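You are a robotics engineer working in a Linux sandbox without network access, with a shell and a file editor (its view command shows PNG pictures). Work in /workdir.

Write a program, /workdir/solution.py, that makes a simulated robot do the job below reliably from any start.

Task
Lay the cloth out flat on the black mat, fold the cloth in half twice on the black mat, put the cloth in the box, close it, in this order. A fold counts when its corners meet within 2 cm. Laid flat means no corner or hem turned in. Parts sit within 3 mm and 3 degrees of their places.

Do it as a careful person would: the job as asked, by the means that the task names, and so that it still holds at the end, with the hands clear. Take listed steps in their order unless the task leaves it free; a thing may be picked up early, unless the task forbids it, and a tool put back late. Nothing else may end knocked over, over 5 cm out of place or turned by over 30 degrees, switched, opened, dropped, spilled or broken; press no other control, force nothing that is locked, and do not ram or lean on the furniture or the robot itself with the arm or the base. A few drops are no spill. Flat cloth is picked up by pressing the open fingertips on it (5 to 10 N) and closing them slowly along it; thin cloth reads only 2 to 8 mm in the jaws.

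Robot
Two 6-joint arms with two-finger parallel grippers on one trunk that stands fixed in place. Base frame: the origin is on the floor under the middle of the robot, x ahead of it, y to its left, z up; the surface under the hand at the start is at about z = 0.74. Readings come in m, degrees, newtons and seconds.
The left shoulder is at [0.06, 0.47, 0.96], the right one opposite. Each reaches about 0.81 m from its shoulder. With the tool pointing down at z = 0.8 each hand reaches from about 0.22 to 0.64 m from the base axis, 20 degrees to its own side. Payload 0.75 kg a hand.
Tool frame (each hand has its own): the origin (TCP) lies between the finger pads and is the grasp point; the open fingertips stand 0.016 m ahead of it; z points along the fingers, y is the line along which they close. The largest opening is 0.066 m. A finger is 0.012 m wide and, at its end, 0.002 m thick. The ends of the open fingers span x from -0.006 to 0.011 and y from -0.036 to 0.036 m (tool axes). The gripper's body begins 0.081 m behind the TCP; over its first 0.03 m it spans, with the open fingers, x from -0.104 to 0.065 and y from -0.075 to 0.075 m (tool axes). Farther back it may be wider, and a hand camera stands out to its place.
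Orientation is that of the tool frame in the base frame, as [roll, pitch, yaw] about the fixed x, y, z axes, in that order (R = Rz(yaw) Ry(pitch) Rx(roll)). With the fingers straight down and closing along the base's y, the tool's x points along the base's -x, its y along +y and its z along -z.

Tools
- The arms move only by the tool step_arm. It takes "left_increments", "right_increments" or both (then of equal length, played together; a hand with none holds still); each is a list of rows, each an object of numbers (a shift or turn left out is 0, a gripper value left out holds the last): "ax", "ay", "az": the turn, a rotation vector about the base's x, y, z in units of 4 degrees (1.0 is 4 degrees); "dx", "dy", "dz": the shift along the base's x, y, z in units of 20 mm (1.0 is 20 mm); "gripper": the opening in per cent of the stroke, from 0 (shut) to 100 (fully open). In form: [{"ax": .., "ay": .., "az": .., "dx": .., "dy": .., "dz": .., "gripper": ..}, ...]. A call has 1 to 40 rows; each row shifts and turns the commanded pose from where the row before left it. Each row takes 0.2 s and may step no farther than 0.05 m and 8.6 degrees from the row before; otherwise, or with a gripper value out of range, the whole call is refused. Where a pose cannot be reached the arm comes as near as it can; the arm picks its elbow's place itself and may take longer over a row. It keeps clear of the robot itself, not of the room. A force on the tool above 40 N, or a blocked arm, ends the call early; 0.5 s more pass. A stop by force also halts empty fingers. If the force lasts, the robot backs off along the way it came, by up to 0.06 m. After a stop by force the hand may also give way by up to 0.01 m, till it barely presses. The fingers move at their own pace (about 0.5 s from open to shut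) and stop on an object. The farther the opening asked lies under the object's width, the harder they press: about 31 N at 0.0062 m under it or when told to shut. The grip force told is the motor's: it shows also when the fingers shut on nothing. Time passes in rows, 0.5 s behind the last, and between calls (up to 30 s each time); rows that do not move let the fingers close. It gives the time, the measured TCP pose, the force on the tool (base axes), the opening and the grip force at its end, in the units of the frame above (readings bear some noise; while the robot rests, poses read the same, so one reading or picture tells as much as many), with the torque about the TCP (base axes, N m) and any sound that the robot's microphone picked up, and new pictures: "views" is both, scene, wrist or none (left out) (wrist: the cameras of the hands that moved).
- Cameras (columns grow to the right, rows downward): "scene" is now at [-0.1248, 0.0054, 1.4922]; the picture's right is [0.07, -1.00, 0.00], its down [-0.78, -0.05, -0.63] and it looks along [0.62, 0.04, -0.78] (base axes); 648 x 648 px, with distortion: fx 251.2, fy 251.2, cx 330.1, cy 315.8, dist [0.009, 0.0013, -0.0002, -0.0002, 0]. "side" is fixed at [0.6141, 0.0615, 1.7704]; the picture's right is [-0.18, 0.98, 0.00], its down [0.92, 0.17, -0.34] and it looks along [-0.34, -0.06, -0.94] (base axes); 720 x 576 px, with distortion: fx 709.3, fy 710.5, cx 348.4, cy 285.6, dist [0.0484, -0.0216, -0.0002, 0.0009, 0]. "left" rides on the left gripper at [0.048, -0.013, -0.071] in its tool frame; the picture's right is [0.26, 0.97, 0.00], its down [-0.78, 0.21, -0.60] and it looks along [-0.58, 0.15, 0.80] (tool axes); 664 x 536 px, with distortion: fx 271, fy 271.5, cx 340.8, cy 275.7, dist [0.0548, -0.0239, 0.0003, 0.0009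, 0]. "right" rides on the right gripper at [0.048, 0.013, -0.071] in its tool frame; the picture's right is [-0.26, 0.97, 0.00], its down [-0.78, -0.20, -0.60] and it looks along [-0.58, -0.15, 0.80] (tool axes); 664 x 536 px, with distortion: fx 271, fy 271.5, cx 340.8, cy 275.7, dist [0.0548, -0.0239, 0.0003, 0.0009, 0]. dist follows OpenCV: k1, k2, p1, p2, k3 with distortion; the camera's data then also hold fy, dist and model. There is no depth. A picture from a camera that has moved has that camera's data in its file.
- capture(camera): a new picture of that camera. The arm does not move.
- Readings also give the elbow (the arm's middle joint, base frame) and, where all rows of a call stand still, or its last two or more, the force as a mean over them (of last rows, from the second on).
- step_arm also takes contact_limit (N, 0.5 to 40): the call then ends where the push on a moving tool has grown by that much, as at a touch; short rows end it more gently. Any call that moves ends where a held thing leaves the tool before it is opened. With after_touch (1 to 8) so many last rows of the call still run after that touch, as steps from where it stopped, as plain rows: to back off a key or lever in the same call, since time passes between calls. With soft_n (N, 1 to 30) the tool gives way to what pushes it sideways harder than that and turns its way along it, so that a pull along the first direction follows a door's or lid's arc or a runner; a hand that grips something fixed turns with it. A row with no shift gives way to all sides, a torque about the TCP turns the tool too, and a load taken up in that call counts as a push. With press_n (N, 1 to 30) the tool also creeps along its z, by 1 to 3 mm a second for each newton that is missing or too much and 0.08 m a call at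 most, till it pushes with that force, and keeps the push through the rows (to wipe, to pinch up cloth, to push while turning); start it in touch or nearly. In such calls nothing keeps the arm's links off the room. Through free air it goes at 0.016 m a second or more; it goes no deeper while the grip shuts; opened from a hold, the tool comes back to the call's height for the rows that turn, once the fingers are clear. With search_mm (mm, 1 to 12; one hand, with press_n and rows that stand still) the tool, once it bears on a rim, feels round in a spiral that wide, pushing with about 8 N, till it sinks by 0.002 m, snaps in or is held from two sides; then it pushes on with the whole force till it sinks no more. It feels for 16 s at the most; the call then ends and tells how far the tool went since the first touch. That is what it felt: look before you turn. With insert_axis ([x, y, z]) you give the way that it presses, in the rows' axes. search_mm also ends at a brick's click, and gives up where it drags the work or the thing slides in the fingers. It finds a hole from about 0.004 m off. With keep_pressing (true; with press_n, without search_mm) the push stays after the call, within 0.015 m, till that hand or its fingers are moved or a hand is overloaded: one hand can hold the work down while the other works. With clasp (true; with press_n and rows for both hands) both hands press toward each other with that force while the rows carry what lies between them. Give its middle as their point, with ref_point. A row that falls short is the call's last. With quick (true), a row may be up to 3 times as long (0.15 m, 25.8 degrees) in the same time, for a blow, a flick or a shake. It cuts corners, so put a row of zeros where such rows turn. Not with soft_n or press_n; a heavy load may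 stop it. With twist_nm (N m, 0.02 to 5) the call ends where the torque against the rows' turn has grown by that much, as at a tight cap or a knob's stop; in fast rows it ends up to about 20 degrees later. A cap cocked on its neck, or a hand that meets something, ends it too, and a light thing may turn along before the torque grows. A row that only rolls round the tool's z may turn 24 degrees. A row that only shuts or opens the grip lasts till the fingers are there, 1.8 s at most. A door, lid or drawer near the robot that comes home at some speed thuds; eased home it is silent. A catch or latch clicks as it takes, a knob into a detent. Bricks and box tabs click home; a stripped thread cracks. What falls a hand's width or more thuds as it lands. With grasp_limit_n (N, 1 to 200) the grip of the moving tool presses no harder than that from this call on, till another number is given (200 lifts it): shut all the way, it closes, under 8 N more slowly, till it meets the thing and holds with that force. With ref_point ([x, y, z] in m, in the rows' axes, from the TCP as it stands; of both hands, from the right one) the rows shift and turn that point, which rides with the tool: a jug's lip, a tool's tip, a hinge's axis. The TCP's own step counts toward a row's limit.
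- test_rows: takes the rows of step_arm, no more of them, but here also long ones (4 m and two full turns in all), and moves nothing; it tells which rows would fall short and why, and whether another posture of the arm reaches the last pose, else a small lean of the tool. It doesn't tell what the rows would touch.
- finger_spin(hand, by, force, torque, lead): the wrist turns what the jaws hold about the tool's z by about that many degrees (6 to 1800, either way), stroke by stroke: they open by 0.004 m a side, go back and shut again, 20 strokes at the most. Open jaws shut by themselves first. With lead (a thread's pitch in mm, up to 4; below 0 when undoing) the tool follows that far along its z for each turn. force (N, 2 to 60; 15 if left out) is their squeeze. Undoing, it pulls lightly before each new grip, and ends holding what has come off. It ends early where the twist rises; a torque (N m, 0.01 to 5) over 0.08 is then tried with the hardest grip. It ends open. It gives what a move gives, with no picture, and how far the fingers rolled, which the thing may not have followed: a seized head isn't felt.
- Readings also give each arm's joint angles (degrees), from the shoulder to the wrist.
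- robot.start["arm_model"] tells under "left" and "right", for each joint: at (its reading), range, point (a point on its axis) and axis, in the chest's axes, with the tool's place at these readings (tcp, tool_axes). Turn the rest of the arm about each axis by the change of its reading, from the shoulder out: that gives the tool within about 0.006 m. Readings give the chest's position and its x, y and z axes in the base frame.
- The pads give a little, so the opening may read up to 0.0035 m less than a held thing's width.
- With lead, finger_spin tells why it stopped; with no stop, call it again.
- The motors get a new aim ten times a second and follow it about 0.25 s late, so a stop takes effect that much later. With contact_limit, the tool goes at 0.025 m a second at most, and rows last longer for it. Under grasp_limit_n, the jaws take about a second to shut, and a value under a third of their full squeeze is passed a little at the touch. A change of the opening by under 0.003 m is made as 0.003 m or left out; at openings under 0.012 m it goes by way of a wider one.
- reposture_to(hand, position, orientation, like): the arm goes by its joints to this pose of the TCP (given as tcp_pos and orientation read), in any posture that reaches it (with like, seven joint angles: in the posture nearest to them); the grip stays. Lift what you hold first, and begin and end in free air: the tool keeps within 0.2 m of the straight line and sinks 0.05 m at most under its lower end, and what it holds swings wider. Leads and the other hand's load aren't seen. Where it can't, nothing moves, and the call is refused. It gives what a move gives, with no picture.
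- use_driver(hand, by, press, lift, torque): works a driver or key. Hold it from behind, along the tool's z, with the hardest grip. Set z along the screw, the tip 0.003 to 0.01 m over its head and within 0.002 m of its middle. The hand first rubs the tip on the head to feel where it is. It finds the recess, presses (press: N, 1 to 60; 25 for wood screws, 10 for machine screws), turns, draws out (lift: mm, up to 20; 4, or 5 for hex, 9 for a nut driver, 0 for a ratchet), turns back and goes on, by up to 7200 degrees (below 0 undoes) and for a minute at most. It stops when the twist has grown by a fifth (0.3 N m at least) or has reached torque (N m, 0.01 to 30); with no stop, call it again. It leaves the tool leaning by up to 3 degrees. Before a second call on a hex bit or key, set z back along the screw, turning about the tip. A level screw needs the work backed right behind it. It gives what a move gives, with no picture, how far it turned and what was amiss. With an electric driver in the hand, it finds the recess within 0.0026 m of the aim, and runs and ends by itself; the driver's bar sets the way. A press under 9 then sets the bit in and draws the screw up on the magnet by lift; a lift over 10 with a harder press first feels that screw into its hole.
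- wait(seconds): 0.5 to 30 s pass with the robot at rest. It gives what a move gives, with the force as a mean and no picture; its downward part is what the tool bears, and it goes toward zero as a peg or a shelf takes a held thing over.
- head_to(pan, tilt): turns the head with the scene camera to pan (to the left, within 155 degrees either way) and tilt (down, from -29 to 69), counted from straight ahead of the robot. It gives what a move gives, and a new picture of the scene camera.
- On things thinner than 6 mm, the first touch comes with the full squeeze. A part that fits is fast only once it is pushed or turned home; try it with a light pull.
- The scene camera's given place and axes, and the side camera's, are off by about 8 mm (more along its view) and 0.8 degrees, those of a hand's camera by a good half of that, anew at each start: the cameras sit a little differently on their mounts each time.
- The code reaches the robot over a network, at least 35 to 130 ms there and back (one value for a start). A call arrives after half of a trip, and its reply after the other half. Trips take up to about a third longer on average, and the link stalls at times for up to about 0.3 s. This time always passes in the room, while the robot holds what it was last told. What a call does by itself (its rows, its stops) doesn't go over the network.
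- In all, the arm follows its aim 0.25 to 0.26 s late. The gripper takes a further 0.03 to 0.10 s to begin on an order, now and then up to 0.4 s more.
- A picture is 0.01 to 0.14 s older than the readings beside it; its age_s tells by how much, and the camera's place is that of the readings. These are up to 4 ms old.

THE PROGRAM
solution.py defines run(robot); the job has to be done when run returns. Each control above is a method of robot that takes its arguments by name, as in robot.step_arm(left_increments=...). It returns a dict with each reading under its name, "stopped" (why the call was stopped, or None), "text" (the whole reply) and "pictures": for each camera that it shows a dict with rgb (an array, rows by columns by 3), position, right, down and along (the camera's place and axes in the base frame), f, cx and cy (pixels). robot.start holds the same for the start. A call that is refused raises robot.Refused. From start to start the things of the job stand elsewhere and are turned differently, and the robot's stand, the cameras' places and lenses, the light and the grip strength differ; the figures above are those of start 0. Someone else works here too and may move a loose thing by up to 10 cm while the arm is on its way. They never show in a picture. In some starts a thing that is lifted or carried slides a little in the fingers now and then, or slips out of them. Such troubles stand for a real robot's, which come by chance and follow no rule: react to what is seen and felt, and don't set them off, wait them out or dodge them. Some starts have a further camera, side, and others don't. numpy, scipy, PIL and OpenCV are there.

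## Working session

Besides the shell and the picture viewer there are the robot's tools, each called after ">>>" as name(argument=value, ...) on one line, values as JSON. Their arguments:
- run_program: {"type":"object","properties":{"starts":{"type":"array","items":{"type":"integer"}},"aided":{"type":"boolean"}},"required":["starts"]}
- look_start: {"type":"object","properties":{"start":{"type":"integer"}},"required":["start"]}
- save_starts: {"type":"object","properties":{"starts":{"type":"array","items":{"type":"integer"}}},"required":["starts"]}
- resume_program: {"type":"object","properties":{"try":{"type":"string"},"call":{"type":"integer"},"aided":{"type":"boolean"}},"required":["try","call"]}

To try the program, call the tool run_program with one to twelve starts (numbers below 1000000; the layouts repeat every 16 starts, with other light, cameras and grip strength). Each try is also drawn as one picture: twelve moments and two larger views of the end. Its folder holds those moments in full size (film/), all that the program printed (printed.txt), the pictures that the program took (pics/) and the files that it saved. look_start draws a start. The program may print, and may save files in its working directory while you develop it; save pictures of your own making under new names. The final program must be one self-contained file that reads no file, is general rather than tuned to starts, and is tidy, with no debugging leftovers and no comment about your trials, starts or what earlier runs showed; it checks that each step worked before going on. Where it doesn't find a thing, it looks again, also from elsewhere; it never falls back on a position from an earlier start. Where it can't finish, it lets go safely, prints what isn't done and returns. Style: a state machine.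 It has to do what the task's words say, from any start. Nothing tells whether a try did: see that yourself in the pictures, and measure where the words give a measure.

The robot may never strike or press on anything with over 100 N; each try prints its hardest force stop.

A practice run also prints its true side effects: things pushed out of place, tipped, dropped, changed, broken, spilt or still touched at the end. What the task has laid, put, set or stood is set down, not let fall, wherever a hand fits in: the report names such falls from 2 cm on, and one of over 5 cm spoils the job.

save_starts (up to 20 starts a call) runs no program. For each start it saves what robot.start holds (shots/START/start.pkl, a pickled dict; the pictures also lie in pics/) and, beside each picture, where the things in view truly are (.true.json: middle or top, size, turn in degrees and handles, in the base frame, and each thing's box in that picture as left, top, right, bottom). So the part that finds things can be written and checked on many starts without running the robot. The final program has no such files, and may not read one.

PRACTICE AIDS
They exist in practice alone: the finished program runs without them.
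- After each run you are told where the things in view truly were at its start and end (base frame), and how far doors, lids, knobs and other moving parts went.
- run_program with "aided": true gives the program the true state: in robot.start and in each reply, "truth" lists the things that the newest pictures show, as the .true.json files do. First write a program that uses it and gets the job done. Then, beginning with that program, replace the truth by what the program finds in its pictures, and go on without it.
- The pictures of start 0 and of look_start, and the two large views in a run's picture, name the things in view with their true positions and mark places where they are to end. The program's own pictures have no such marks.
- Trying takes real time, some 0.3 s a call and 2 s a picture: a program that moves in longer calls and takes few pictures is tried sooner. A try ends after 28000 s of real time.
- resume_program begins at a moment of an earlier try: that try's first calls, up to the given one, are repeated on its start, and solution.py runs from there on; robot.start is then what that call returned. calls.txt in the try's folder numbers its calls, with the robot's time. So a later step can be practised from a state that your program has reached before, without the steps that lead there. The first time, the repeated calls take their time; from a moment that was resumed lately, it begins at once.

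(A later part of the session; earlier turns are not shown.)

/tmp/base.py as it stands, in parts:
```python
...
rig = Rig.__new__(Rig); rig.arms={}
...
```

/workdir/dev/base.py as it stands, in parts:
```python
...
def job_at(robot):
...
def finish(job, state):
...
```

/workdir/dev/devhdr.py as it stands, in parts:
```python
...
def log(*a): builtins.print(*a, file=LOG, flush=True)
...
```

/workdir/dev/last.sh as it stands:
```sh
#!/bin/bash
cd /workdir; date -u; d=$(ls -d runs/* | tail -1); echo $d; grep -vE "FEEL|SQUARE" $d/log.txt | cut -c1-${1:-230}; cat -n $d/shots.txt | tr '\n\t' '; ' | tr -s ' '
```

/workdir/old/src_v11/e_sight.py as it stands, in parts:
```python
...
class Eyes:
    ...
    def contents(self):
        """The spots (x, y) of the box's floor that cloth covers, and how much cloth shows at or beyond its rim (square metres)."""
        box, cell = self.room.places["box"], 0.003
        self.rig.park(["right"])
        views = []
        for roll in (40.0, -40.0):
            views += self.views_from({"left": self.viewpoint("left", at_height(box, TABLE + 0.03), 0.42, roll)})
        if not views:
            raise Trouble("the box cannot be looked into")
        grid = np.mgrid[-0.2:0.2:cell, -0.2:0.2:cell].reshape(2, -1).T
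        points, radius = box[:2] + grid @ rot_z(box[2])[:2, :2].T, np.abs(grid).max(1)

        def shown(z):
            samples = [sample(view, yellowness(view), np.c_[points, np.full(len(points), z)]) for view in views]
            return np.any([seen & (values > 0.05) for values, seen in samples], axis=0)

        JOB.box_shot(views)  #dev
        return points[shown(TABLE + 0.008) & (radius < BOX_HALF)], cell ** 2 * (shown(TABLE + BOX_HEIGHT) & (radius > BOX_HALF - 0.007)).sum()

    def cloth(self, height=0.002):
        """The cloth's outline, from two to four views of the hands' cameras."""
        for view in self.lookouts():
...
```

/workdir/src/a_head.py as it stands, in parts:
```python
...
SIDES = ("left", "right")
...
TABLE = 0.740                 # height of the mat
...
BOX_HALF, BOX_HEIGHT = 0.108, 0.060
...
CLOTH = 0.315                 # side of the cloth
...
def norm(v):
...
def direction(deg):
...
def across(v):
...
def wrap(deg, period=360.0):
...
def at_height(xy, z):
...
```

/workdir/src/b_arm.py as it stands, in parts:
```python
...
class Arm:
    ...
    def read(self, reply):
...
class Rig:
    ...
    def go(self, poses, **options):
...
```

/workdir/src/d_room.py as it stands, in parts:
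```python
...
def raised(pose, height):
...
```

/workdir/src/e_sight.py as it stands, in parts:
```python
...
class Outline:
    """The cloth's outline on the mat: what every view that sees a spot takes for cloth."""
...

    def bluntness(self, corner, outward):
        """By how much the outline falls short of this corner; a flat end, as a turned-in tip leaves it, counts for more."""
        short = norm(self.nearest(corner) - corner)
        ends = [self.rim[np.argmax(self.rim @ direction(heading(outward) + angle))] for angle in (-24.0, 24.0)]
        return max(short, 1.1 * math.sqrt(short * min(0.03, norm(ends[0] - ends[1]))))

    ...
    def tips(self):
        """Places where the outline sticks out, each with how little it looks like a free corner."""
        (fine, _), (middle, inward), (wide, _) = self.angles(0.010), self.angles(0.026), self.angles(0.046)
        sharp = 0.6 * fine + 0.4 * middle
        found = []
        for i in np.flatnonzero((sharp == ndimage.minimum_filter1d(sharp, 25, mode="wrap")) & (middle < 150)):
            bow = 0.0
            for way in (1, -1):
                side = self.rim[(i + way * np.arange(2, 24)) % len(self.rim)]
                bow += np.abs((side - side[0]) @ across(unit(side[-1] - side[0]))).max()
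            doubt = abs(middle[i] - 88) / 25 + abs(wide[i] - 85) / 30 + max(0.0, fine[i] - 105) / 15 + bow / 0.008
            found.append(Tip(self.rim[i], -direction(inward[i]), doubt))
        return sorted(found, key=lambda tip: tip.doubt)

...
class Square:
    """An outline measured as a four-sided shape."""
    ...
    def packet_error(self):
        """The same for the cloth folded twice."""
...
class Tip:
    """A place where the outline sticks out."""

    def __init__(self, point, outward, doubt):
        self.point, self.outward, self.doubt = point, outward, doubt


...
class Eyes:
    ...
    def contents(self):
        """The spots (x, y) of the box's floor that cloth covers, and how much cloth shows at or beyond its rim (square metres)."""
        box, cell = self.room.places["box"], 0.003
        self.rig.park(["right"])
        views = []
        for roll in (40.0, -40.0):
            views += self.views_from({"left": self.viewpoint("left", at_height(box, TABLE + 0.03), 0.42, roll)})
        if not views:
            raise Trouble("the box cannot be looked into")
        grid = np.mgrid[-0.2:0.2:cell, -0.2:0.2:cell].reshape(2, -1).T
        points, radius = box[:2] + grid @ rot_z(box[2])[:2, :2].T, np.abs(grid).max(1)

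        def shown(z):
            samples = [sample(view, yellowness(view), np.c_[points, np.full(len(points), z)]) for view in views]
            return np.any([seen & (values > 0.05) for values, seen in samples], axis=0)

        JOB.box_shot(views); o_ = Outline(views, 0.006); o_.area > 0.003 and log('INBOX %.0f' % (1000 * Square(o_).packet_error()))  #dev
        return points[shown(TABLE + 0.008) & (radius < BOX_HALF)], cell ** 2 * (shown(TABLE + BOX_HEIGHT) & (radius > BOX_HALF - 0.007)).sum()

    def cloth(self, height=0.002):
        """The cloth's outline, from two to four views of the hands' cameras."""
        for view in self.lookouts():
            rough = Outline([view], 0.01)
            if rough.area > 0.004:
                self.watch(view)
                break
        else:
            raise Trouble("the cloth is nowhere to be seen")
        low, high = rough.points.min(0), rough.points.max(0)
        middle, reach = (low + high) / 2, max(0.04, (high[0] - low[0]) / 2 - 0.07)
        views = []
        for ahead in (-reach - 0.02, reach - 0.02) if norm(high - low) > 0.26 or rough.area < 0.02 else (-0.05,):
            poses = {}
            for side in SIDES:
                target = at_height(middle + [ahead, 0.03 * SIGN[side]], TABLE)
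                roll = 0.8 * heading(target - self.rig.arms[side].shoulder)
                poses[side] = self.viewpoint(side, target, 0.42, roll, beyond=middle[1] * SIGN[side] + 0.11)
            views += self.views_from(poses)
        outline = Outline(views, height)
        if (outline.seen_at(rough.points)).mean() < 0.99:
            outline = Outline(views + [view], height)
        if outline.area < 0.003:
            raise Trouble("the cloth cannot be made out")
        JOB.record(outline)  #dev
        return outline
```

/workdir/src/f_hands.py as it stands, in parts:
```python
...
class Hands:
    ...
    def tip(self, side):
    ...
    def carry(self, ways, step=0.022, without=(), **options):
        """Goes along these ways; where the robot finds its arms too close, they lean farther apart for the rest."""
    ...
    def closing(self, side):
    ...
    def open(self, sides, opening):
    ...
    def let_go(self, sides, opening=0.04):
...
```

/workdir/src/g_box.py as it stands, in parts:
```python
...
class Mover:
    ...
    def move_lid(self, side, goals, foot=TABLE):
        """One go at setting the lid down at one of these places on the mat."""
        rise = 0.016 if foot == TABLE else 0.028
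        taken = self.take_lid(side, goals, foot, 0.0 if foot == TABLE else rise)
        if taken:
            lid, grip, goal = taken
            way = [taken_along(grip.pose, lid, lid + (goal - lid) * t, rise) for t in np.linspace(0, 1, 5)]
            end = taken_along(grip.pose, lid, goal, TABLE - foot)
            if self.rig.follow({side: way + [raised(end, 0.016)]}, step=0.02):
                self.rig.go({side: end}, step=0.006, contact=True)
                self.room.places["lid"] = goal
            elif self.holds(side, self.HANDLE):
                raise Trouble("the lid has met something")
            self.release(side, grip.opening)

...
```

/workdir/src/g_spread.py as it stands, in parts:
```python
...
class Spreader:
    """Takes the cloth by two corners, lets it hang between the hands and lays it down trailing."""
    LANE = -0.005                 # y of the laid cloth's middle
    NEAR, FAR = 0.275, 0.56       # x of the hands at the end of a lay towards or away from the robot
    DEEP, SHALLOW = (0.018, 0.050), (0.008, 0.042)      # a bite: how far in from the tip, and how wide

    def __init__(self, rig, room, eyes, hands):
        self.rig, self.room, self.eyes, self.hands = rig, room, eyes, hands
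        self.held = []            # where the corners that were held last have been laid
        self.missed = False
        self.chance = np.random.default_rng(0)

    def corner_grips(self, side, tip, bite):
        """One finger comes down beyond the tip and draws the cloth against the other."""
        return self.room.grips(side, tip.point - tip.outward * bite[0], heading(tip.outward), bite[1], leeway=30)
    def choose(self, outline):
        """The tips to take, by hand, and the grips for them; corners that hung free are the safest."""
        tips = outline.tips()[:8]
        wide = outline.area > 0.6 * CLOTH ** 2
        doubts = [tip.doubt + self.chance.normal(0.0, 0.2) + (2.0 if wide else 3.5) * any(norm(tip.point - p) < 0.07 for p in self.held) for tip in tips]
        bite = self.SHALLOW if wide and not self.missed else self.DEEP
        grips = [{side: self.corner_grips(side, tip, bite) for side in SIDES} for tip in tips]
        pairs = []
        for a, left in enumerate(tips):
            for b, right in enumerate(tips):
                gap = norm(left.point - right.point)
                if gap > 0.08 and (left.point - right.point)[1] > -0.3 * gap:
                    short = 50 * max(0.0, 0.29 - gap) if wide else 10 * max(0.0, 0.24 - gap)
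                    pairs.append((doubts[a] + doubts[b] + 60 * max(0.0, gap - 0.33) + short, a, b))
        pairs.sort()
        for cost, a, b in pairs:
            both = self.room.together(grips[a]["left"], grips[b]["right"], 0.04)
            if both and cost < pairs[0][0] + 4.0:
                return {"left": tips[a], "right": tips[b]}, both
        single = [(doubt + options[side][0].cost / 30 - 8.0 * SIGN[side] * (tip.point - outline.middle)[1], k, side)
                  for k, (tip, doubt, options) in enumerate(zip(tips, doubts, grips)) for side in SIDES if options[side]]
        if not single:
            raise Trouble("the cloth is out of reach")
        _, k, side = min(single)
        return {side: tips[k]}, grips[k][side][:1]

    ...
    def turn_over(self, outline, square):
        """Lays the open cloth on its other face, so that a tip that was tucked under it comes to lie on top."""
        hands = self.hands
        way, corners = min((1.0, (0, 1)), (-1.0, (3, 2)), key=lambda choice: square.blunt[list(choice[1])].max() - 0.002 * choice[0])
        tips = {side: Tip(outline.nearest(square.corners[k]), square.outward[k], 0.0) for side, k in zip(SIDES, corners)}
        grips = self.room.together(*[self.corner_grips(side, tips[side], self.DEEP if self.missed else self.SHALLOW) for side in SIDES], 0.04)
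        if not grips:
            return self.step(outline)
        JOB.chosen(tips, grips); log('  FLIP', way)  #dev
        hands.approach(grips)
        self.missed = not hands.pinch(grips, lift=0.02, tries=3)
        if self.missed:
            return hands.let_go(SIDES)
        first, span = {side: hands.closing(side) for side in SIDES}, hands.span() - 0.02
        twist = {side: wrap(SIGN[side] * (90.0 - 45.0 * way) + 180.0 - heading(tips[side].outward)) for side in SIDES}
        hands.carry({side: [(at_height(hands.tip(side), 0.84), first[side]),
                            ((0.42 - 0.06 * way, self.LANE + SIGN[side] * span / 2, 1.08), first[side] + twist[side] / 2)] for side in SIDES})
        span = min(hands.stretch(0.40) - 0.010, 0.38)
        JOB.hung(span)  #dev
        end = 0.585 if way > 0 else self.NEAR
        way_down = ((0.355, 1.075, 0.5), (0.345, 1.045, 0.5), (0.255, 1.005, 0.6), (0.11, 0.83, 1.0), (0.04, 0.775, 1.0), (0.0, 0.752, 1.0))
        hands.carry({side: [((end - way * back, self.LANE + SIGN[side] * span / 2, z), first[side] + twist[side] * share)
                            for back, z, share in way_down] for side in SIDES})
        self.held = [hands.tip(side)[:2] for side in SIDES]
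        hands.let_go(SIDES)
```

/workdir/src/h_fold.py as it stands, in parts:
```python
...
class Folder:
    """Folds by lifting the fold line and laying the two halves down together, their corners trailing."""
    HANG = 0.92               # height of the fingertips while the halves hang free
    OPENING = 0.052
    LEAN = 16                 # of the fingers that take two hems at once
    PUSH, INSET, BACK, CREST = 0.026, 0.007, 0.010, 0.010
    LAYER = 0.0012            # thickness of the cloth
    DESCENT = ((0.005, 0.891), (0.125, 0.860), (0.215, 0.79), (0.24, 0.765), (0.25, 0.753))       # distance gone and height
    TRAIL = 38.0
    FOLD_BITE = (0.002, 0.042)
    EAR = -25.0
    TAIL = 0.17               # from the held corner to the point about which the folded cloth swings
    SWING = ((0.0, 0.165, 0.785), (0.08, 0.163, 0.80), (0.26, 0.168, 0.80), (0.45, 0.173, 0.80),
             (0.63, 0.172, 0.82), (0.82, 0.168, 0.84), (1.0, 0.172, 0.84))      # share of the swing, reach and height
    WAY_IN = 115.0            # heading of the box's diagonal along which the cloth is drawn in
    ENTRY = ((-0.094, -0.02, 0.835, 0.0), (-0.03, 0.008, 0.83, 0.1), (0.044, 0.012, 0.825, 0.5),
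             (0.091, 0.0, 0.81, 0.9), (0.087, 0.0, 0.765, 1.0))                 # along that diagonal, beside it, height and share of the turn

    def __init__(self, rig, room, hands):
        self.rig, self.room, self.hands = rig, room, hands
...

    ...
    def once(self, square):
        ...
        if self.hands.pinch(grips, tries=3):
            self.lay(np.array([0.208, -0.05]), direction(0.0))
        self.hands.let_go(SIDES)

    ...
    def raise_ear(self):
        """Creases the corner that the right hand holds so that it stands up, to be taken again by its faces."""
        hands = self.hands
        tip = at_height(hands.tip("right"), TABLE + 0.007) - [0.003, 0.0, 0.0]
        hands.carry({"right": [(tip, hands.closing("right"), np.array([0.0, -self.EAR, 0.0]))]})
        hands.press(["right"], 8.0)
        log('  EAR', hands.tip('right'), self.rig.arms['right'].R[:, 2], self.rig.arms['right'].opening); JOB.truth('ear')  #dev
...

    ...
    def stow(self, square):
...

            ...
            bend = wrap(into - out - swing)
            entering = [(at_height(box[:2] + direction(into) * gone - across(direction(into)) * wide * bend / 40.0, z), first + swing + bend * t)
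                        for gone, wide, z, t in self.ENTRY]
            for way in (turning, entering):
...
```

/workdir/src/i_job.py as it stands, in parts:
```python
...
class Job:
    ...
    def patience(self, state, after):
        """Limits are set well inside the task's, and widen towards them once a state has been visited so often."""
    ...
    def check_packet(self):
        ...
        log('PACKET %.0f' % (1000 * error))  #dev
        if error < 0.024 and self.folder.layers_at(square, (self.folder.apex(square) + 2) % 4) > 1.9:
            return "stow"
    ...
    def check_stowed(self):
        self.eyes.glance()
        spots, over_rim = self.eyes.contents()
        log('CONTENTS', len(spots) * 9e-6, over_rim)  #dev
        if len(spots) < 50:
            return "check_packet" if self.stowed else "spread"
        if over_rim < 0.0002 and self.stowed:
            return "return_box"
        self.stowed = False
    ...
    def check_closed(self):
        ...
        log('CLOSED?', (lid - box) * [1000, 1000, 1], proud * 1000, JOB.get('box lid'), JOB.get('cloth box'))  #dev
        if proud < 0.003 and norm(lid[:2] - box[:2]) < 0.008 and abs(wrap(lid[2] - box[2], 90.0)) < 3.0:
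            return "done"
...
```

View /workdir/view/m.png

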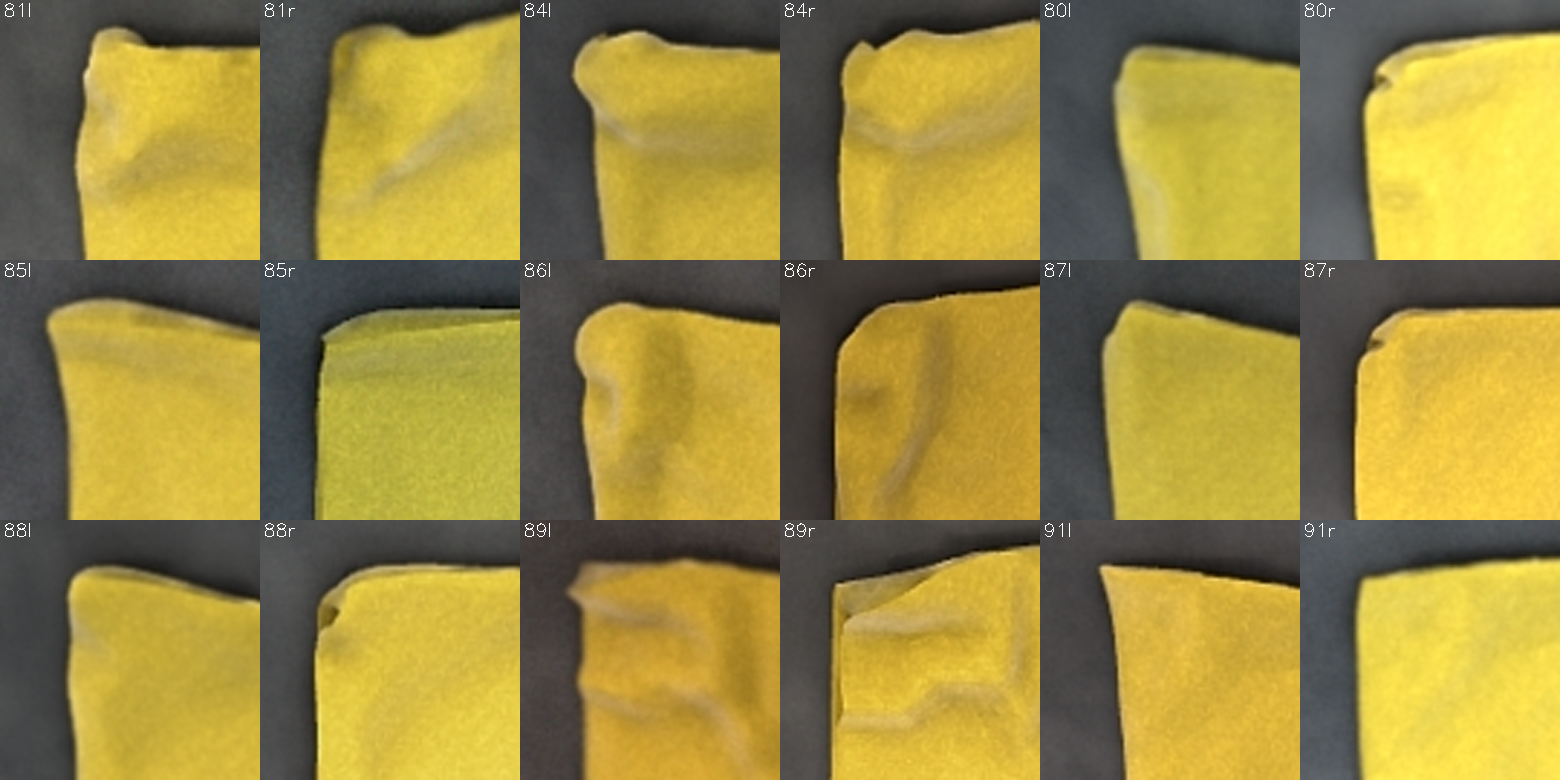

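```bash
cd /workdir && for d in runs/093_*; do awk -v d=${d: -2} '/== fold_twice/{on=1;s=""} on&&/LEVEL|LANDED|PINCH|^  EAR |THICK|EAROFF|TAKEN|INBOX/{gsub(/array|right|[{}():\047]/,""); if($1=="EAR"){s=s" EAR "$3" "$4" "$5} else if($1=="LEVEL"){s=s" L"$2} else s=s" "$0} /== (spread|return_box)/{if(on)print d, s; on=0} END{if(on)print d,s}' $d/log.txt | tr -s ' ' | cut -c1-220; done; grep -hE "^TRUTH (held|leaned)" runs/093_start8[0145]/log.txt | cut -c1-200
```

```text
80 L0.31 LANDED [0.7, 2.2, 2.7] PINCH 0.0015, 6 EAR 0.3102 -0.0696 0.746 THICK 3.26 EAROFF [-2. 13.] TAKEN 0.0043 INBOX 18
81 L0.50 LANDED [0.2, 1.1, 2.9] PINCH 0.0019, 6 EAR 0.312 -0.0693 0.7479] THICK 2.62 EAROFF [1. 4.] TAKEN 0.0022 INBOX 53
83 L0.19 LANDED [ 0.6, -0.1, 3.8] PINCH 0.0063, 6 THICK 1.52
83 L0.40 LANDED [ 0.4, -0.3, 4. ] PINCH 0.0019, 6 EAR 0.314 -0.0663 0.7521] THICK 1.70
84 L0.14 LANDED [ 0.5, -0.8, 1.9] PINCH 0.0022, 6 EAR 0.3104 -0.0686 0.7498] THICK 1.90 EAROFF [0. 7.] TAKEN 0.0033 INBOX inf
85 L0.42 LANDED [ 0.8, -0.3, -2.9] PINCH 0.0022, 6 EAR 0.3095 -0.0689 0.7446] THICK 2.32 EAROFF [ 1. 19.] TAKEN 0.0037 INBOX 11
86 L0.40 LANDED [ 0.2, -0.3, 1.7] PINCH 0.0072, 6 EAR 0.3078 -0.0684 0.7465] THICK 2.28 EAROFF [-5. 12.] TAKEN 0.0036 INBOX 22
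87 L0.19 LANDED [1.3, 1.5, 2.8] PINCH 0.0015, 6 EAR 0.312 -0.0689 0.7444] THICK 2.09 EAROFF [-4. 20.] TAKEN 0.0027 INBOX 30
88 L0.41 LANDED [1.9, 1.3, 3.4] PINCH 0.0017, 6 EAR 0.3104 -0.0746 0.7439] THICK 3.34 EAROFF [-5. 17.] TAKEN 0.0043 INBOX 0
89 L0.26 LANDED [ 1.5, 0.7, -1.7] PINCH 0.0, 6 LANDED [ 0.6, 1. , -1. ] PINCH 0.0, 6 LANDED [ 0.3, 1.2, -1.8] PINCH 0.0, 6
89 L0.14 LANDED [ 0.8, -1.2, -1.3] PINCH 0.0021, 0 EAR 0.3151 -0.0716 0.7407] THICK 2.49 EAROFF [-7. 16.] TAKEN 0.0039 INBOX 19
90 L-0.07 LANDED [0.9, 0.7, 1. ] PINCH 0.0019, 6 EAR 0.3087 -0.0668 0.7484] THICK 1.86
91 L0.35 LANDED [2.1, 1.5, 1.2] PINCH 0.0019, 6 EAR 0.3067 -0.0749 0.7463] THICK 2.48 EAROFF [-7. 17.] TAKEN 0.0032 INBOX 0
TRUTH held t=594 open 0.47 top 0.771 sides [273, 5, 272, 5] max 276 [[0.302, 0.083, 0.741], [0.305, 0.079, 0.743], [0.311, -0.193, 0.752], [0.314, -0.19, 0.749]]
TRUTH leaned 36 6 t=600 open 0.47 top 0.767 sides [272, 5, 272, 5] max 275 [[0.302, 0.082, 0.741], [0.305, 0.079, 0.743], [0.311, -0.193, 0.752], [0.314, -0.19, 0.749]]
TRUTH held t=476 open 0.48 top 0.768 sides [278, 8, 268, 12] max 278 [[0.312, 0.093, 0.741], [0.314, 0.085, 0.743], [0.314, -0.183, 0.752], [0.311, -0.185, 0.741]]
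TRUTH leaned 36 6 t=482 open 0.48 top 0.764 sides [276, 9, 267, 11] max 276 [[0.311, 0.092, 0.741], [0.314, 0.084, 0.743], [0.313, -0.183, 0.752], [0.31, -0.184, 0.741]]
TRUTH held t=699 open 0.47 top 0.769 sides [17, 275, 17, 260] max 275 [[0.31, 0.09, 0.741], [0.315, -0.185, 0.741], [0.3, -0.18, 0.748], [0.309, 0.08, 0.755]]
TRUTH leaned 34 6 t=705 open 0.47 top 0.766 sides [17, 274, 18, 259] max 274 [[0.309, 0.089, 0.741], [0.315, -0.185, 0.741], [0.299, -0.18, 0.748], [0.308, 0.079, 0.755]]
TRUTH held t=440 open 0.47 top 0.766 sides [267, 14, 275, 2] max 275 [[0.312, -0.177, 0.753], [0.312, -0.184, 0.741], [0.312, 0.091, 0.745], [0.31, 0.09, 0.746]]
TRUTH leaned 36 6 t=446 open 0.47 top 0.766 sides [266, 14, 275, 3] max 275 [[0.312, -0.177, 0.753], [0.312, -0.184, 0.741], [0.312, 0.091, 0.745], [0.31, 0.089, 0.746]]
```

```bash
cd /workdir && python3 - <<'EOF'
def sub(f, a, b, n=1):
    p='src/'+f; s=open(p).read(); assert s.count(a)==n, (f,a,s.count(a)); open(p,'w').write(s.replace(a,b))
# ear: tilt higher up and under tension
sub('h_fold.py','''        tip = at_height(hands.tip("right"), TABLE + 0.007) - [0.003, 0.0, 0.0]
        hands.carry({"right": [(tip, hands.closing("right"), np.array([0.0, -self.EAR, 0.0]))]})
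''','''        tip, tilt = hands.tip("right")[:2] - [self.EAR_BACK, 0.0], np.array([0.0, -self.EAR, 0.0])
        hands.carry({"right": [(at_height(tip, TABLE + height), hands.closing("right"), tilt) for height in (self.EAR_HEIGHT, 0.007)]})
''')
sub('h_fold.py','''    EAR = -25.0
''','''    EAR = -25.0
    EAR_BACK, EAR_HEIGHT = 0.011, 0.016
''')
sub('h_fold.py','(0.24, 0.765), (0.25, 0.753))','(0.232, 0.765), (0.24, 0.753))')
sub('h_fold.py','(0.125, 0.860), (0.215, 0.79)','(0.122, 0.860), (0.208, 0.79)')
sub('h_fold.py','np.array([0.208, -0.05])','np.array([0.215, -0.05])')
# entry keeps off the wall along the spine
sub('h_fold.py','''            entering = [(at_height(box[:2] + direction(into) * gone - across(direction(into)) * wide * bend / 40.0, z), first + swing + bend * t)
                        for gone, wide, z, t in self.ENTRY]''','''            entering = [(at_height(box[:2] + direction(into) * gone + across(direction(into)) * (0.009 * t - wide * bend / 40.0), z),
                         first + swing + bend * t) for gone, wide, z, t in self.ENTRY]''')
sub('h_fold.py','(0.091, 0.0, 0.81, 0.9), (0.087, 0.0, 0.765, 1.0))','(0.086, 0.0, 0.81, 0.9), (0.082, 0.0, 0.765, 1.0))')
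# spreading a doubled cloth
sub('g_spread.py','''    DEEP, SHALLOW = (0.018, 0.050), (0.008, 0.042)      # a bite: how far in from the tip, and how wide
''','''    DEEP, SHALLOW = (0.018, 0.050), (0.008, 0.042)      # a bite: how far in from the tip, and how wide
    INNER = (0.050, 0.040)        # both fingers rest on the cloth and take its top layer alone
''')
sub('g_spread.py','''        bite = self.SHALLOW if wide and not self.missed else self.DEEP
        grips = [{side: self.corner_grips(side, tip, bite) for side in SIDES} for tip in tips]
''','''        bite = self.SHALLOW if wide and not self.missed else self.DEEP
        layered = outline.doubled() and not self.missed
        grips = [{side: self.corner_grips(side, tip, self.INNER if layered and tip.angle > 70.0 else bite) for side in SIDES} for tip in tips]
        log('  DOUBLED', layered, [round(tip.angle) for tip in tips])  #dev
''')
sub('g_spread.py','square.outward[k], 0.0) for side, k','square.outward[k], 90.0, 0.0) for side, k')
sub('e_sight.py','Tip(self.rim[i], -direction(inward[i]), doubt)','Tip(self.rim[i], -direction(inward[i]), wide[i], doubt)')
sub('e_sight.py','''    def __init__(self, point, outward, doubt):
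        self.point, self.outward, self.doubt = point, outward, doubt''','''    def __init__(self, point, outward, angle, doubt):
        self.point, self.outward, self.angle, self.doubt = point, outward, angle, doubt''')
sub('e_sight.py','''    def bluntness(self''','''    def doubled(self):
        """Whether the cloth seems to lie folded in half, across or on a diagonal."""
        return 0.43 < self.area / CLOTH ** 2 < 0.55 and self.area > 0.88 * ConvexHull(self.rim).volume

    def bluntness(self''')
# second pair of views where the first does not show all
sub('e_sight.py','''        for ahead in (-reach - 0.02, reach - 0.02) if norm(high - low) > 0.26 or rough.area < 0.02 else (-0.05,):
''','''        for ahead in (-reach - 0.02, reach - 0.02):
''')
# lid
sub('g_box.py','self.rig.go({side: end}, step=0.006, contact=True)','self.rig.go({side: raised(end, 0.002)}, step=0.004, contact=True)')
sub('i_job.py','norm(lid[:2] - box[:2]) < 0.008 and abs(wrap(lid[2] - box[2], 90.0)) < 3.0','norm(lid[:2] - box[:2]) < 0.02 and abs(wrap(lid[2] - box[2], 90.0)) < 6.0')
sub('i_job.py','% 4) > 1.9:','% 4) > 2.05:')
# contents
s=open('src/e_sight.py').read(); a=s.index('        JOB.box_shot(views)'); b=s.index('    def cloth(self')
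s=s[:a]+'''        JOB.box_shot(views)  #dev
        over_rim = cell ** 2 * (shown(TABLE + BOX_HEIGHT) & (radius > BOX_HALF - 0.007)).sum()
        return points[shown(TABLE + 0.008) & (radius < BOX_HALF)], over_rim, Outline(views, 0.006)

'''+s[b:]
s=s.replace('''"""The spots (x, y) of the box's floor that cloth covers, and how much cloth shows at or beyond its rim (square metres)."""''','''"""The spots (x, y) of the box's floor that cloth covers, how much cloth shows at or beyond its rim (square metres), and its outline."""''')
open('src/e_sight.py','w').write(s)
sub('i_job.py','''        spots, over_rim = self.eyes.contents()
''','''        spots, over_rim, outline = self.eyes.contents()
''')
sub('i_job.py','''        if over_rim < 0.0002 and self.stowed:
''','''        log('INBOX %.0f' % (1000 * Square(outline).packet_error()))  #dev
        if self.stowed and over_rim < 0.0002 and Square(outline).packet_error() < 0.026 * self.patience("stow", 1):
''')
EOF
cat > dev/e58.py <<'EOF'
def run(robot):
    job = job_at(robot); F = job.folder; F.tail = np.array([0.45, 0.08])
    def stop(): raise SystemExit
    job.return_box = stop; job.spread = stop
    JOB.wide('right', 'before'); F.raise_ear(); JOB.wide('right', 'ear'); job.hands.let_go(SIDES)
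    finish(job, 'check_packet')
EOF
grep -nE "^ *[0-9]+ .*(50[89]|51[0-2])\.[0-9]" runs/093_start81/calls.txt | cut -c1-100 | head; dev/mkm.sh "093_start81:fold_twice1" dev/base.py dev/e58.py
```

```text
342:342 509.9 s step_arm
343:343 510.0 s capture
344:344 512.2 s step_arm
093_start81:fold_twice1 ['267']
built
```

```bash
cd /workdir && ls dev src && wc -l src/* && cat dev/e58.py && cat dev/base.py && cat dev/mk.sh dev/final.sh dev/full.py
```

```text
dev:
_state.py
base.py
brief.py
cal1.py
cal2.py
cal3.py
common.py
corn.py
cyc.py
devhdr.py
e1.py
e10.py
e11.py
e12.py
e13.py
e14.py
e15.py
e16.py
e17.py
e18.py
e19.py
e2.py
e20.py
e21.py
e22.py
e23.py
e24.py
e25.py
e26.py
e27.py
e28.py
e29.py
e3.py
e30.py
e31.py
e32.py
e33.py
e34.py
e35.py
e36.py
e37.py
e38.py
e39.py
e4.py
e40.py
e41.py
e42.py
e43.py
e44.py
e45.py
e46.py
e47.py
e48.py
e49.py
e5.py
e50.py
e51.py
e52.py
e53.py
e54.py
e55.py
e56.py
e57.py
e58.py
e6.py
e7.py
e8.py
e9.py
ear.py
final.sh
fitcoll.py
fitcoll2.py
flips.py
fold.py
fr.py
fr2.py
full.py
hdr.py
iron.py
kin.py
lab.py
last.sh
lg
lib0.py
mk.sh
mkm.sh
mkr.sh
mock.py
mont.py
obs.py
off.py
pick.py
pk.py
replay.py
res
s.py
sh.py
sh2.py
sh3.py
sh4.py
sh5.py
stage.py
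t.py
t_box.py
t_cal.py
t_cal2.py
t_cal3.py
t_col.py
t_fr.py
t_geo.py
t_handle.py
t_model.py
t_reach.py
tuck.py
tuck2.py
tuck3.py
u.py
v.py
w.py
x.py
y.py
z.py

src:
a_head.py
b_arm.py
c_rigid.py
d_room.py
e_sight.py
f_hands.py
g_box.py
g_spread.py
h_fold.py
i_job.py
z_run.py
    94 src/a_head.py
   353 src/b_arm.py
   223 src/c_rigid.py
   151 src/d_room.py
   325 src/e_sight.py
   224 src/f_hands.py
   145 src/g_box.py
   130 src/g_spread.py
   257 src/h_fold.py
   224 src/i_job.py
     4 src/z_run.py
  2130 total
def run(robot):
    job = job_at(robot); F = job.folder; F.tail = np.array([0.45, 0.08])
    def stop(): raise SystemExit
    job.return_box = stop; job.spread = stop
    JOB.wide('right', 'before'); F.raise_ear(); JOB.wide('right', 'ear'); job.hands.let_go(SIDES)
    finish(job, 'check_packet')
def setup(robot, resume=False):
    global JOB, rig, room, L, E, H, S, M, F, EXTRA
    if resume: rig, room, EXTRA = load_state(robot)
    else: rig = Rig(robot); room = Room(rig)
    JOB = L = Lab(rig, room)
    E = Eyes(rig, room); H = Hands(rig, room); S = Spreader(rig, room, E, H); M = Mover(rig, room, E); F = Folder(rig, room, H)

def clear():
    for _ in range(5):
        if square(room.places['lid'], BOX_HALF)[:, 1].max() < -0.30: break
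        M.move_lid('right', [np.array([0.36, -0.47, 90.0 * k]) for k in range(4)]); rig.park(); E.watch(rig.look('scene'))
    for _ in range(4):
        if square(room.places['box'], BOX_HALF)[:, 1].min() > 0.225: break
        M.slide_box(np.array([0.41, 0.39])); rig.park(); E.watch(rig.look('scene'))
    log('CLEARED', room.places, L.get('box lid'), L.get('cloth box'))

import traceback
def guard(f, *a):
    try: return f(*a)
    except Trouble as e:
        log('TROUBLE', f.__name__, e); H.let_go(SIDES)

def look(text):
    L.text = text; o = E.cloth(); sq = Square(o); return o, sq

def spread4(text):
    oc = L.oc; k = np.argsort(oc[:, 2]); m = oc[:, :2].mean(0)
    log('RESULT', text, 'max %.0f' % (1000 * max(norm(a - b) for a in oc for b in oc)), ' '.join('c%d(%.0f,%.0f,%.0f)' % (i, *(1000 * (oc[i, :2] - m)), 1000 * (oc[i, 2] - TABLE)) for i in range(4)), 'top', L.t and L.t['top_z'], 'open', L.t and L.t['lies_open'])

def job_at(robot):
    global JOB, EXTRA
    rig, room, EXTRA = load_state(robot)
    job = Job.__new__(Job); real = Rig, Room
    globals().update(Rig=lambda r: rig, Room=lambda r: room); job.__init__(robot); globals().update(Rig=real[0], Room=real[1])
    JOB = Lab(rig, room); job.home = EXTRA.get('home'); job.spreader.held = EXTRA.get('held', [])
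    return job

def finish(job, state):
    try: job.run(state)
    except SystemExit: log('TIME')
    except Exception: log(traceback.format_exc())
    log('END t=%.0f' % job.rig.reply['time'], {k: v for k, v in job.visits.items() if v})
#!/bin/bash
cd /workdir; cat src/[a-y]_*.py dev/devhdr.py dev/common.py "$@" > solution.py; python3 -m py_compile solution.py && echo built
#!/bin/bash
# builds the self-contained program
cd /workdir; python3 - <<'P'
import glob, re
text = ''.join(open(f).read() for f in sorted(glob.glob('src/[a-z]_*.py')))
text = '\n'.join(l for l in text.split('\n') if not l.rstrip().endswith('#dev'))
text = re.sub(r'\n{4,}', '\n\n\n', text)
open('solution.py', 'w').write(text)
assert 'JOB' not in text and ' log(' not in text
P
python3 -m py_compile solution.py && wc -l solution.py
import traceback
def run(robot):
    global JOB
    job = Job(robot); JOB = Lab(job.rig, job.room); JOB.limit = 900
    try: job.run()
    except SystemExit: log('TIME')
    except Exception: log(traceback.format_exc())
    log('END t=%.0f' % job.rig.reply['time'], {k: v for k, v in job.visits.items() if v})
```

>>> resume_program(try="093_start81", call=342, aided=true)

```text
start 81: the program ran to its end; ended at 653 s after 77 calls; force stops 0; side effects: none; picture: runs/094_start81/film.png
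truly, at the start (base frame, m): cloth middle [0.428, 0.006, 0.763], its own corners [[0.342, 0.072, 0.741], [0.4, -0.017, 0.741], [0.429, -0.097, 0.741], [0.507, 0.082, 0.741]], 20% lying open; black mat top [0.483, 0.03, 0.74], turned -90.0 degrees; box top [0.466, 0.338, 0.744], turned 126.0 degrees; cloth box middle [0.466, 0.338, 0.77], turned 126.0 degrees; box lid middle [0.364, -0.271, 0.759], turned 175.0 degrees
truly, at the end (base frame, m): cloth middle [0.425, 0.028, 0.76], its own corners [[0.444, -0.023, 0.742], [0.358, 0.0, 0.762], [0.502, -0.047, 0.741], [0.506, 0.064, 0.749]], 22% lying open; black mat top [0.483, 0.03, 0.74], turned -90.0 degrees; box top [0.41, 0.387, 0.744], turned 151.0 degrees; cloth box middle [0.41, 0.387, 0.77], turned 151.0 degrees; box lid middle [0.365, -0.465, 0.759], turned 180.0 degrees; swabs carton middle [0.723, 0.483, 0.845], turned -92.0 degrees
```

```bash
cd /workdir && dev/last.sh | cut -c1-220 | tail -40; ls runs/094_start81; cat src/i_job.py
```

```text
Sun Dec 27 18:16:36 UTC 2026
runs/094_start81
STATE 093_start81:fold_twice1 509.9
  EAR [ 0.3017 -0.0682  0.7496] [-0.4162  0.0022 -0.9093] 0.0025
TRUTH ear t=514 open 0.25 top 0.766 sides [4, 9, 12, 15] max 15 [[0.46, 0.07, 0.747], [0.452, 0.066, 0.747], [0.448, 0.075, 0.741], [0.46, 0.067, 0.745]]
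== check_packet 1 t=524
TRUTH look 1 check_packet t=532 open 0.25 top 0.765 sides [3, 10, 12, 14] max 14 [[0.458, 0.07, 0.746], [0.449, 0.065, 0.747], [0.446, 0.075, 0.741], [0.457, 0.067, 0.745]]
PACKET 9
  THICK 2.65
== stow 1 t=552
SAVED stow1 time 552.5
FIND box left [ 0.4095  0.3851 61.3564] 98
  HEIGHT box -0.1
  EAROFF [2. 5.]
  TAKEN 0.004
TRUTH way 0.0037 t=580 open 0.15 top 0.86 sides [2, 7, 14, 15] max 17 [[0.404, 0.102, 0.745], [0.41, 0.105, 0.746], [0.419, 0.095, 0.741], [0.406, 0.101, 0.744]]
TRUTH way 0.0037 t=586 open 0.22 top 0.791 sides [7, 6, 31, 27] max 33 [[0.437, 0.305, 0.748], [0.438, 0.311, 0.75], [0.469, 0.313, 0.745], [0.443, 0.308, 0.747]]
== check_stowed 1 t=590
TRUTH box t=602 open 0.25 top 0.779 sides [6, 6, 31, 27] max 32 [[0.438, 0.305, 0.748], [0.438, 0.311, 0.75], [0.469, 0.313, 0.745], [0.443, 0.308, 0.747]]
CONTENTS 0.024858 0.0
INBOX 37
  LANDED {'left': array([ 3.1, -1.4,  6.8])}
  PINCH {'left': (0.0034, 0)}
== check_stowed 2 t=644
TRUTH box t=653 open 0.22 top 0.806 sides [107, 91, 153, 111] max 162 [[0.444, -0.023, 0.742], [0.358, 0.0, 0.762], [0.502, -0.047, 0.741], [0.506, 0.064, 0.749]]
CONTENTS 0.0 0.0
== spread 1 t=653
SAVED spread1 time 652.6
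TIME
END t=653 {'spread': 1, 'check_packet': 1, 'stow': 1, 'check_stowed': 2}
 1 before; 2 ear; 3 1 check_packet 0.25; 4 way; 5 way; 6 box; 7 box;
calls.txt
film
film.png
log.txt
pics
printed.txt
shot01.png
shot02.png
shot03.png
shot04.png
shot05.png
shot06.png
shot07.png
shots.txt
snap01.pkl
snap02.pkl
snap03.pkl
solution.py
spread1.pkl
stow1.pkl
trace.txt


# ---------------------------------------------------------------- the job

class Job:
    """The state machine. Each state looks at what there is, does one step if need be, and names the next state."""
    LID_ASIDE, BOX_ASIDE = np.array([0.36, -0.47]), np.array([0.41, 0.39, Folder.WAY_IN - 45.0])
    HAND_OVER = np.array([0.305, -0.06])      # where both hands reach the lid
    STEPS = ("lay the cloth out flat", "fold it once", "fold it a second time", "put it in the box", "close the box")
    STATES = {                # state: steps done when it begins, visits allowed, state after trouble
        "survey": (0, 6, "survey"),
        "clear": (0, 24, "clear"),
        "spread": (0, 40, "spread"),
        "iron": (0, 16, "spread"),
        "fold_once": (1, 8, "spread"),
        "check_strip": (1, 24, "check_strip"),
        "fold_twice": (2, 8, "check_packet"),
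        "check_packet": (2, 16, "check_packet"),
        "stow": (3, 10, "check_stowed"),
        "check_stowed": (3, 10, "check_stowed"),
        "return_box": (4, 6, "return_box"),
        "fetch_lid": (4, 14, "fetch_lid"),
        "close": (4, 6, "check_closed"),
        "check_closed": (4, 9, "check_closed"),
    }

    def __init__(self, robot):
        self.rig = Rig(robot)
        self.room = Room(self.rig)
        self.eyes = Eyes(self.rig, self.room)
        self.hands = Hands(self.rig, self.room)
        self.mover = Mover(self.rig, self.room, self.eyes)
        self.spreader = Spreader(self.rig, self.room, self.eyes, self.hands)
        self.folder = Folder(self.rig, self.room, self.hands)
        self.visits = dict.fromkeys(self.STATES, 0)
        self.home = None          # where the box stood before it was slid aside
        self.outline = self.square = None
        self.ironed = self.stowed = False

    def run(self, state="survey"):
        while state != "done":
            done, allowed, fallback = self.STATES[state]
            self.visits[state] += 1
            JOB.enter(self, state)  #dev
            if self.visits[state] > allowed:
                self.make_safe()
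                print("Gave up at '%s'. Not done: %s." % (state, ", ".join(self.STEPS[done:])))
                return
            try:
                state = getattr(self, state)()
            except (Trouble, self.rig.robot.Refused) as trouble:
                print("Trouble at '%s': %s" % (state, trouble))
                log('TROUBLE', state, trouble)  #dev
                self.make_safe()
                state = fallback
        self.rig.park()
        print("The cloth lies folded in the box, and the box is closed.")

    def make_safe(self):
        """Sets down what the hands hold, lets go and takes them out of the way."""
        def attempt(action, *arguments):
            try:
                action(*arguments)
            except (Trouble, self.rig.robot.Refused):
                return False
            return True

        for arm in self.rig.arms.values():
            arm.rebase()
        holding = [side for side in SIDES if self.hands.holds(side)]
        if holding:
            attempt(self.hands.set_down, holding)
        for side in SIDES:
            if side in holding or self.hands.tip(side)[2] < TABLE + 0.12:
                attempt(self.hands.let_go, [side])
        for side in SIDES:
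            if not attempt(self.rig.park, [side]):
                attempt(self.rig.unlock, side)

    def look(self):
        self.outline = self.eyes.cloth()
        self.square = Square(self.outline)
        return self.square

    def in_the_way(self):
        """The lid or the box if it stands where the cloth is to be spread, else None."""
        places = self.room.places
        if square(places["lid"], BOX_HALF)[:, 1].max() > -0.30:
            return "lid"
        return "box" if square(places["box"], BOX_HALF)[:, 1].min() < 0.215 or not self.box_at(self.BOX_ASIDE, 0.03, 14.0) else None

    def box_at(self, place, within, degrees):
        box = self.room.places["box"]
        return norm(box[:2] - place[:2]) < within and abs(wrap(box[2] - place[2], 90.0)) < degrees

    def slide_aside(self):
        stood = self.mover.slide_box(self.BOX_ASIDE, 7.0)
        self.home = stood if self.home is None else self.home

    def patience(self, state, after):
        """Limits are set well inside the task's, and widen towards them once a state has been visited so often."""
        return min(1.5, 1.0 + 0.5 * max(0, self.visits[state] - after) / (2 * after))

    def survey(self):
        self.eyes.survey()
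        return "clear"

    def clear(self):
        if self.visits["clear"] % 8 == 0:
            return "survey"
        self.eyes.glance()
        thing = self.in_the_way()
        if thing == "lid":
            self.mover.move_lid("right", [np.r_[self.LID_ASIDE, 90.0 * k] for k in range(4)])
        elif thing == "box":
            self.slide_aside()
        return "clear" if thing else "spread"

    def spread(self):
        self.rig.park(opening=0.0)
        for side in filter(self.hands.holds, SIDES):
            self.spreader.draw_out(side)
        self.stowed = False
        square, ironed = self.look(), self.ironed
        log('UNEVEN %.2f' % square.unevenness()); square.share > 0.85 and corner_report(self.outline, square, 'ironed' if ironed else 'laid')  #dev
        if self.in_the_way():
            return "clear"
        if self.room.floor_gaps(self.outline.middle, without=("lid",))[0] < 0.0:
            return "check_stowed"
        if square.lies_open() and not ironed:
            return "iron"
        self.ironed = False
        if square.unevenness() < self.patience("iron", 4):
            return "fold_once"
        if square.lies_open() and square.blunt.max() > 0.013:
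            self.spreader.turn_over(self.outline, square)
        else:
            self.spreader.step(self.outline)
        return "spread"

    def iron(self):
        self.ironed = True
        self.spreader.smooth(self.square, range(4))
        return "spread"

    def fold_once(self):
        self.folder.once(self.square)
        return "check_strip"

    def check_strip(self):
        square = self.look()
        log('STRIP %.0f' % (1000 * square.strip_error()))  #dev
        if square.strip_error() < 0.016 * self.patience("fold_once", 1):
            return "fold_twice"
        self.spreader.held = list(square.corners[2:])
        return "spread"

    def fold_twice(self):
        self.folder.twice(self.outline, self.square)
        return "check_packet"

    def check_packet(self):
        square = self.look()
        error = square.packet_error()
        log('PACKET %.0f' % (1000 * error))  #dev
        if error < 0.024 and self.folder.layers_at(square, (self.folder.apex(square) + 2) % 4) > 2.05:
            return "stow"
        self.spreader.held = []
        return "check_strip" if square.share > 0.45 else "spread"

    def stow(self):
        self.eyes.find("box", "left")
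        if not self.box_at(self.BOX_ASIDE, 0.035, 16.0):
            self.slide_aside()
            return "check_packet"
        self.stowed = True
        self.folder.stow(self.square)
        return "check_stowed"

    def check_stowed(self):
        self.eyes.glance()
        spots, over_rim, outline = self.eyes.contents()
        log('CONTENTS', len(spots) * 9e-6, over_rim)  #dev
        if len(spots) < 50:
            return "check_packet" if self.stowed else "spread"
        log('INBOX %.0f' % (1000 * Square(outline).packet_error()))  #dev
        if self.stowed and over_rim < 0.0002 and Square(outline).packet_error() < 0.026 * self.patience("stow", 1):
            return "return_box"
        self.stowed = False
        self.folder.retrieve(spots)
        return "check_stowed"

    def return_box(self):
        self.eyes.glance()
        if self.home is None or self.box_at(self.home, 0.036, 12.0):
            return "fetch_lid"
        self.mover.slide_box(self.home, 3.0, short=0.022)
        return "return_box"

    def fetch_lid(self):
        self.eyes.glance()
        lid = self.room.places["lid"]
        if norm(lid[:2] - self.rig.arms["left"].shoulder[:2]) < norm(self.HAND_OVER - self.rig.arms["left"].shoulder[:2]) + 0.015:
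            return "close"
        self.mover.move_lid("right", self.hand_over_places())
        return "fetch_lid"

    def hand_over_places(self):
        return [np.r_[self.HAND_OVER, yaw] for yaw in (90.0, -90.0)]

    def close(self):
        self.mover.close_box()
        return "check_closed"

    def check_closed(self):
        if not self.eyes.lid_on_box():
            return "fetch_lid"
        lid, box = self.eyes.find("lid", "left", TABLE + SEAT), self.room.places["box"]
        proud = self.eyes.excess["lid"] - self.eyes.excess["box"]
        log('CLOSED?', (lid - box) * [1000, 1000, 1], proud * 1000, JOB.get('box lid'), JOB.get('cloth box'))  #dev
        if proud < 0.003 and norm(lid[:2] - box[:2]) < 0.02 and abs(wrap(lid[2] - box[2], 90.0)) < 6.0:
            return "done"
        self.mover.move_lid("left", self.hand_over_places(), TABLE + SEAT)
        return "check_closed"
```

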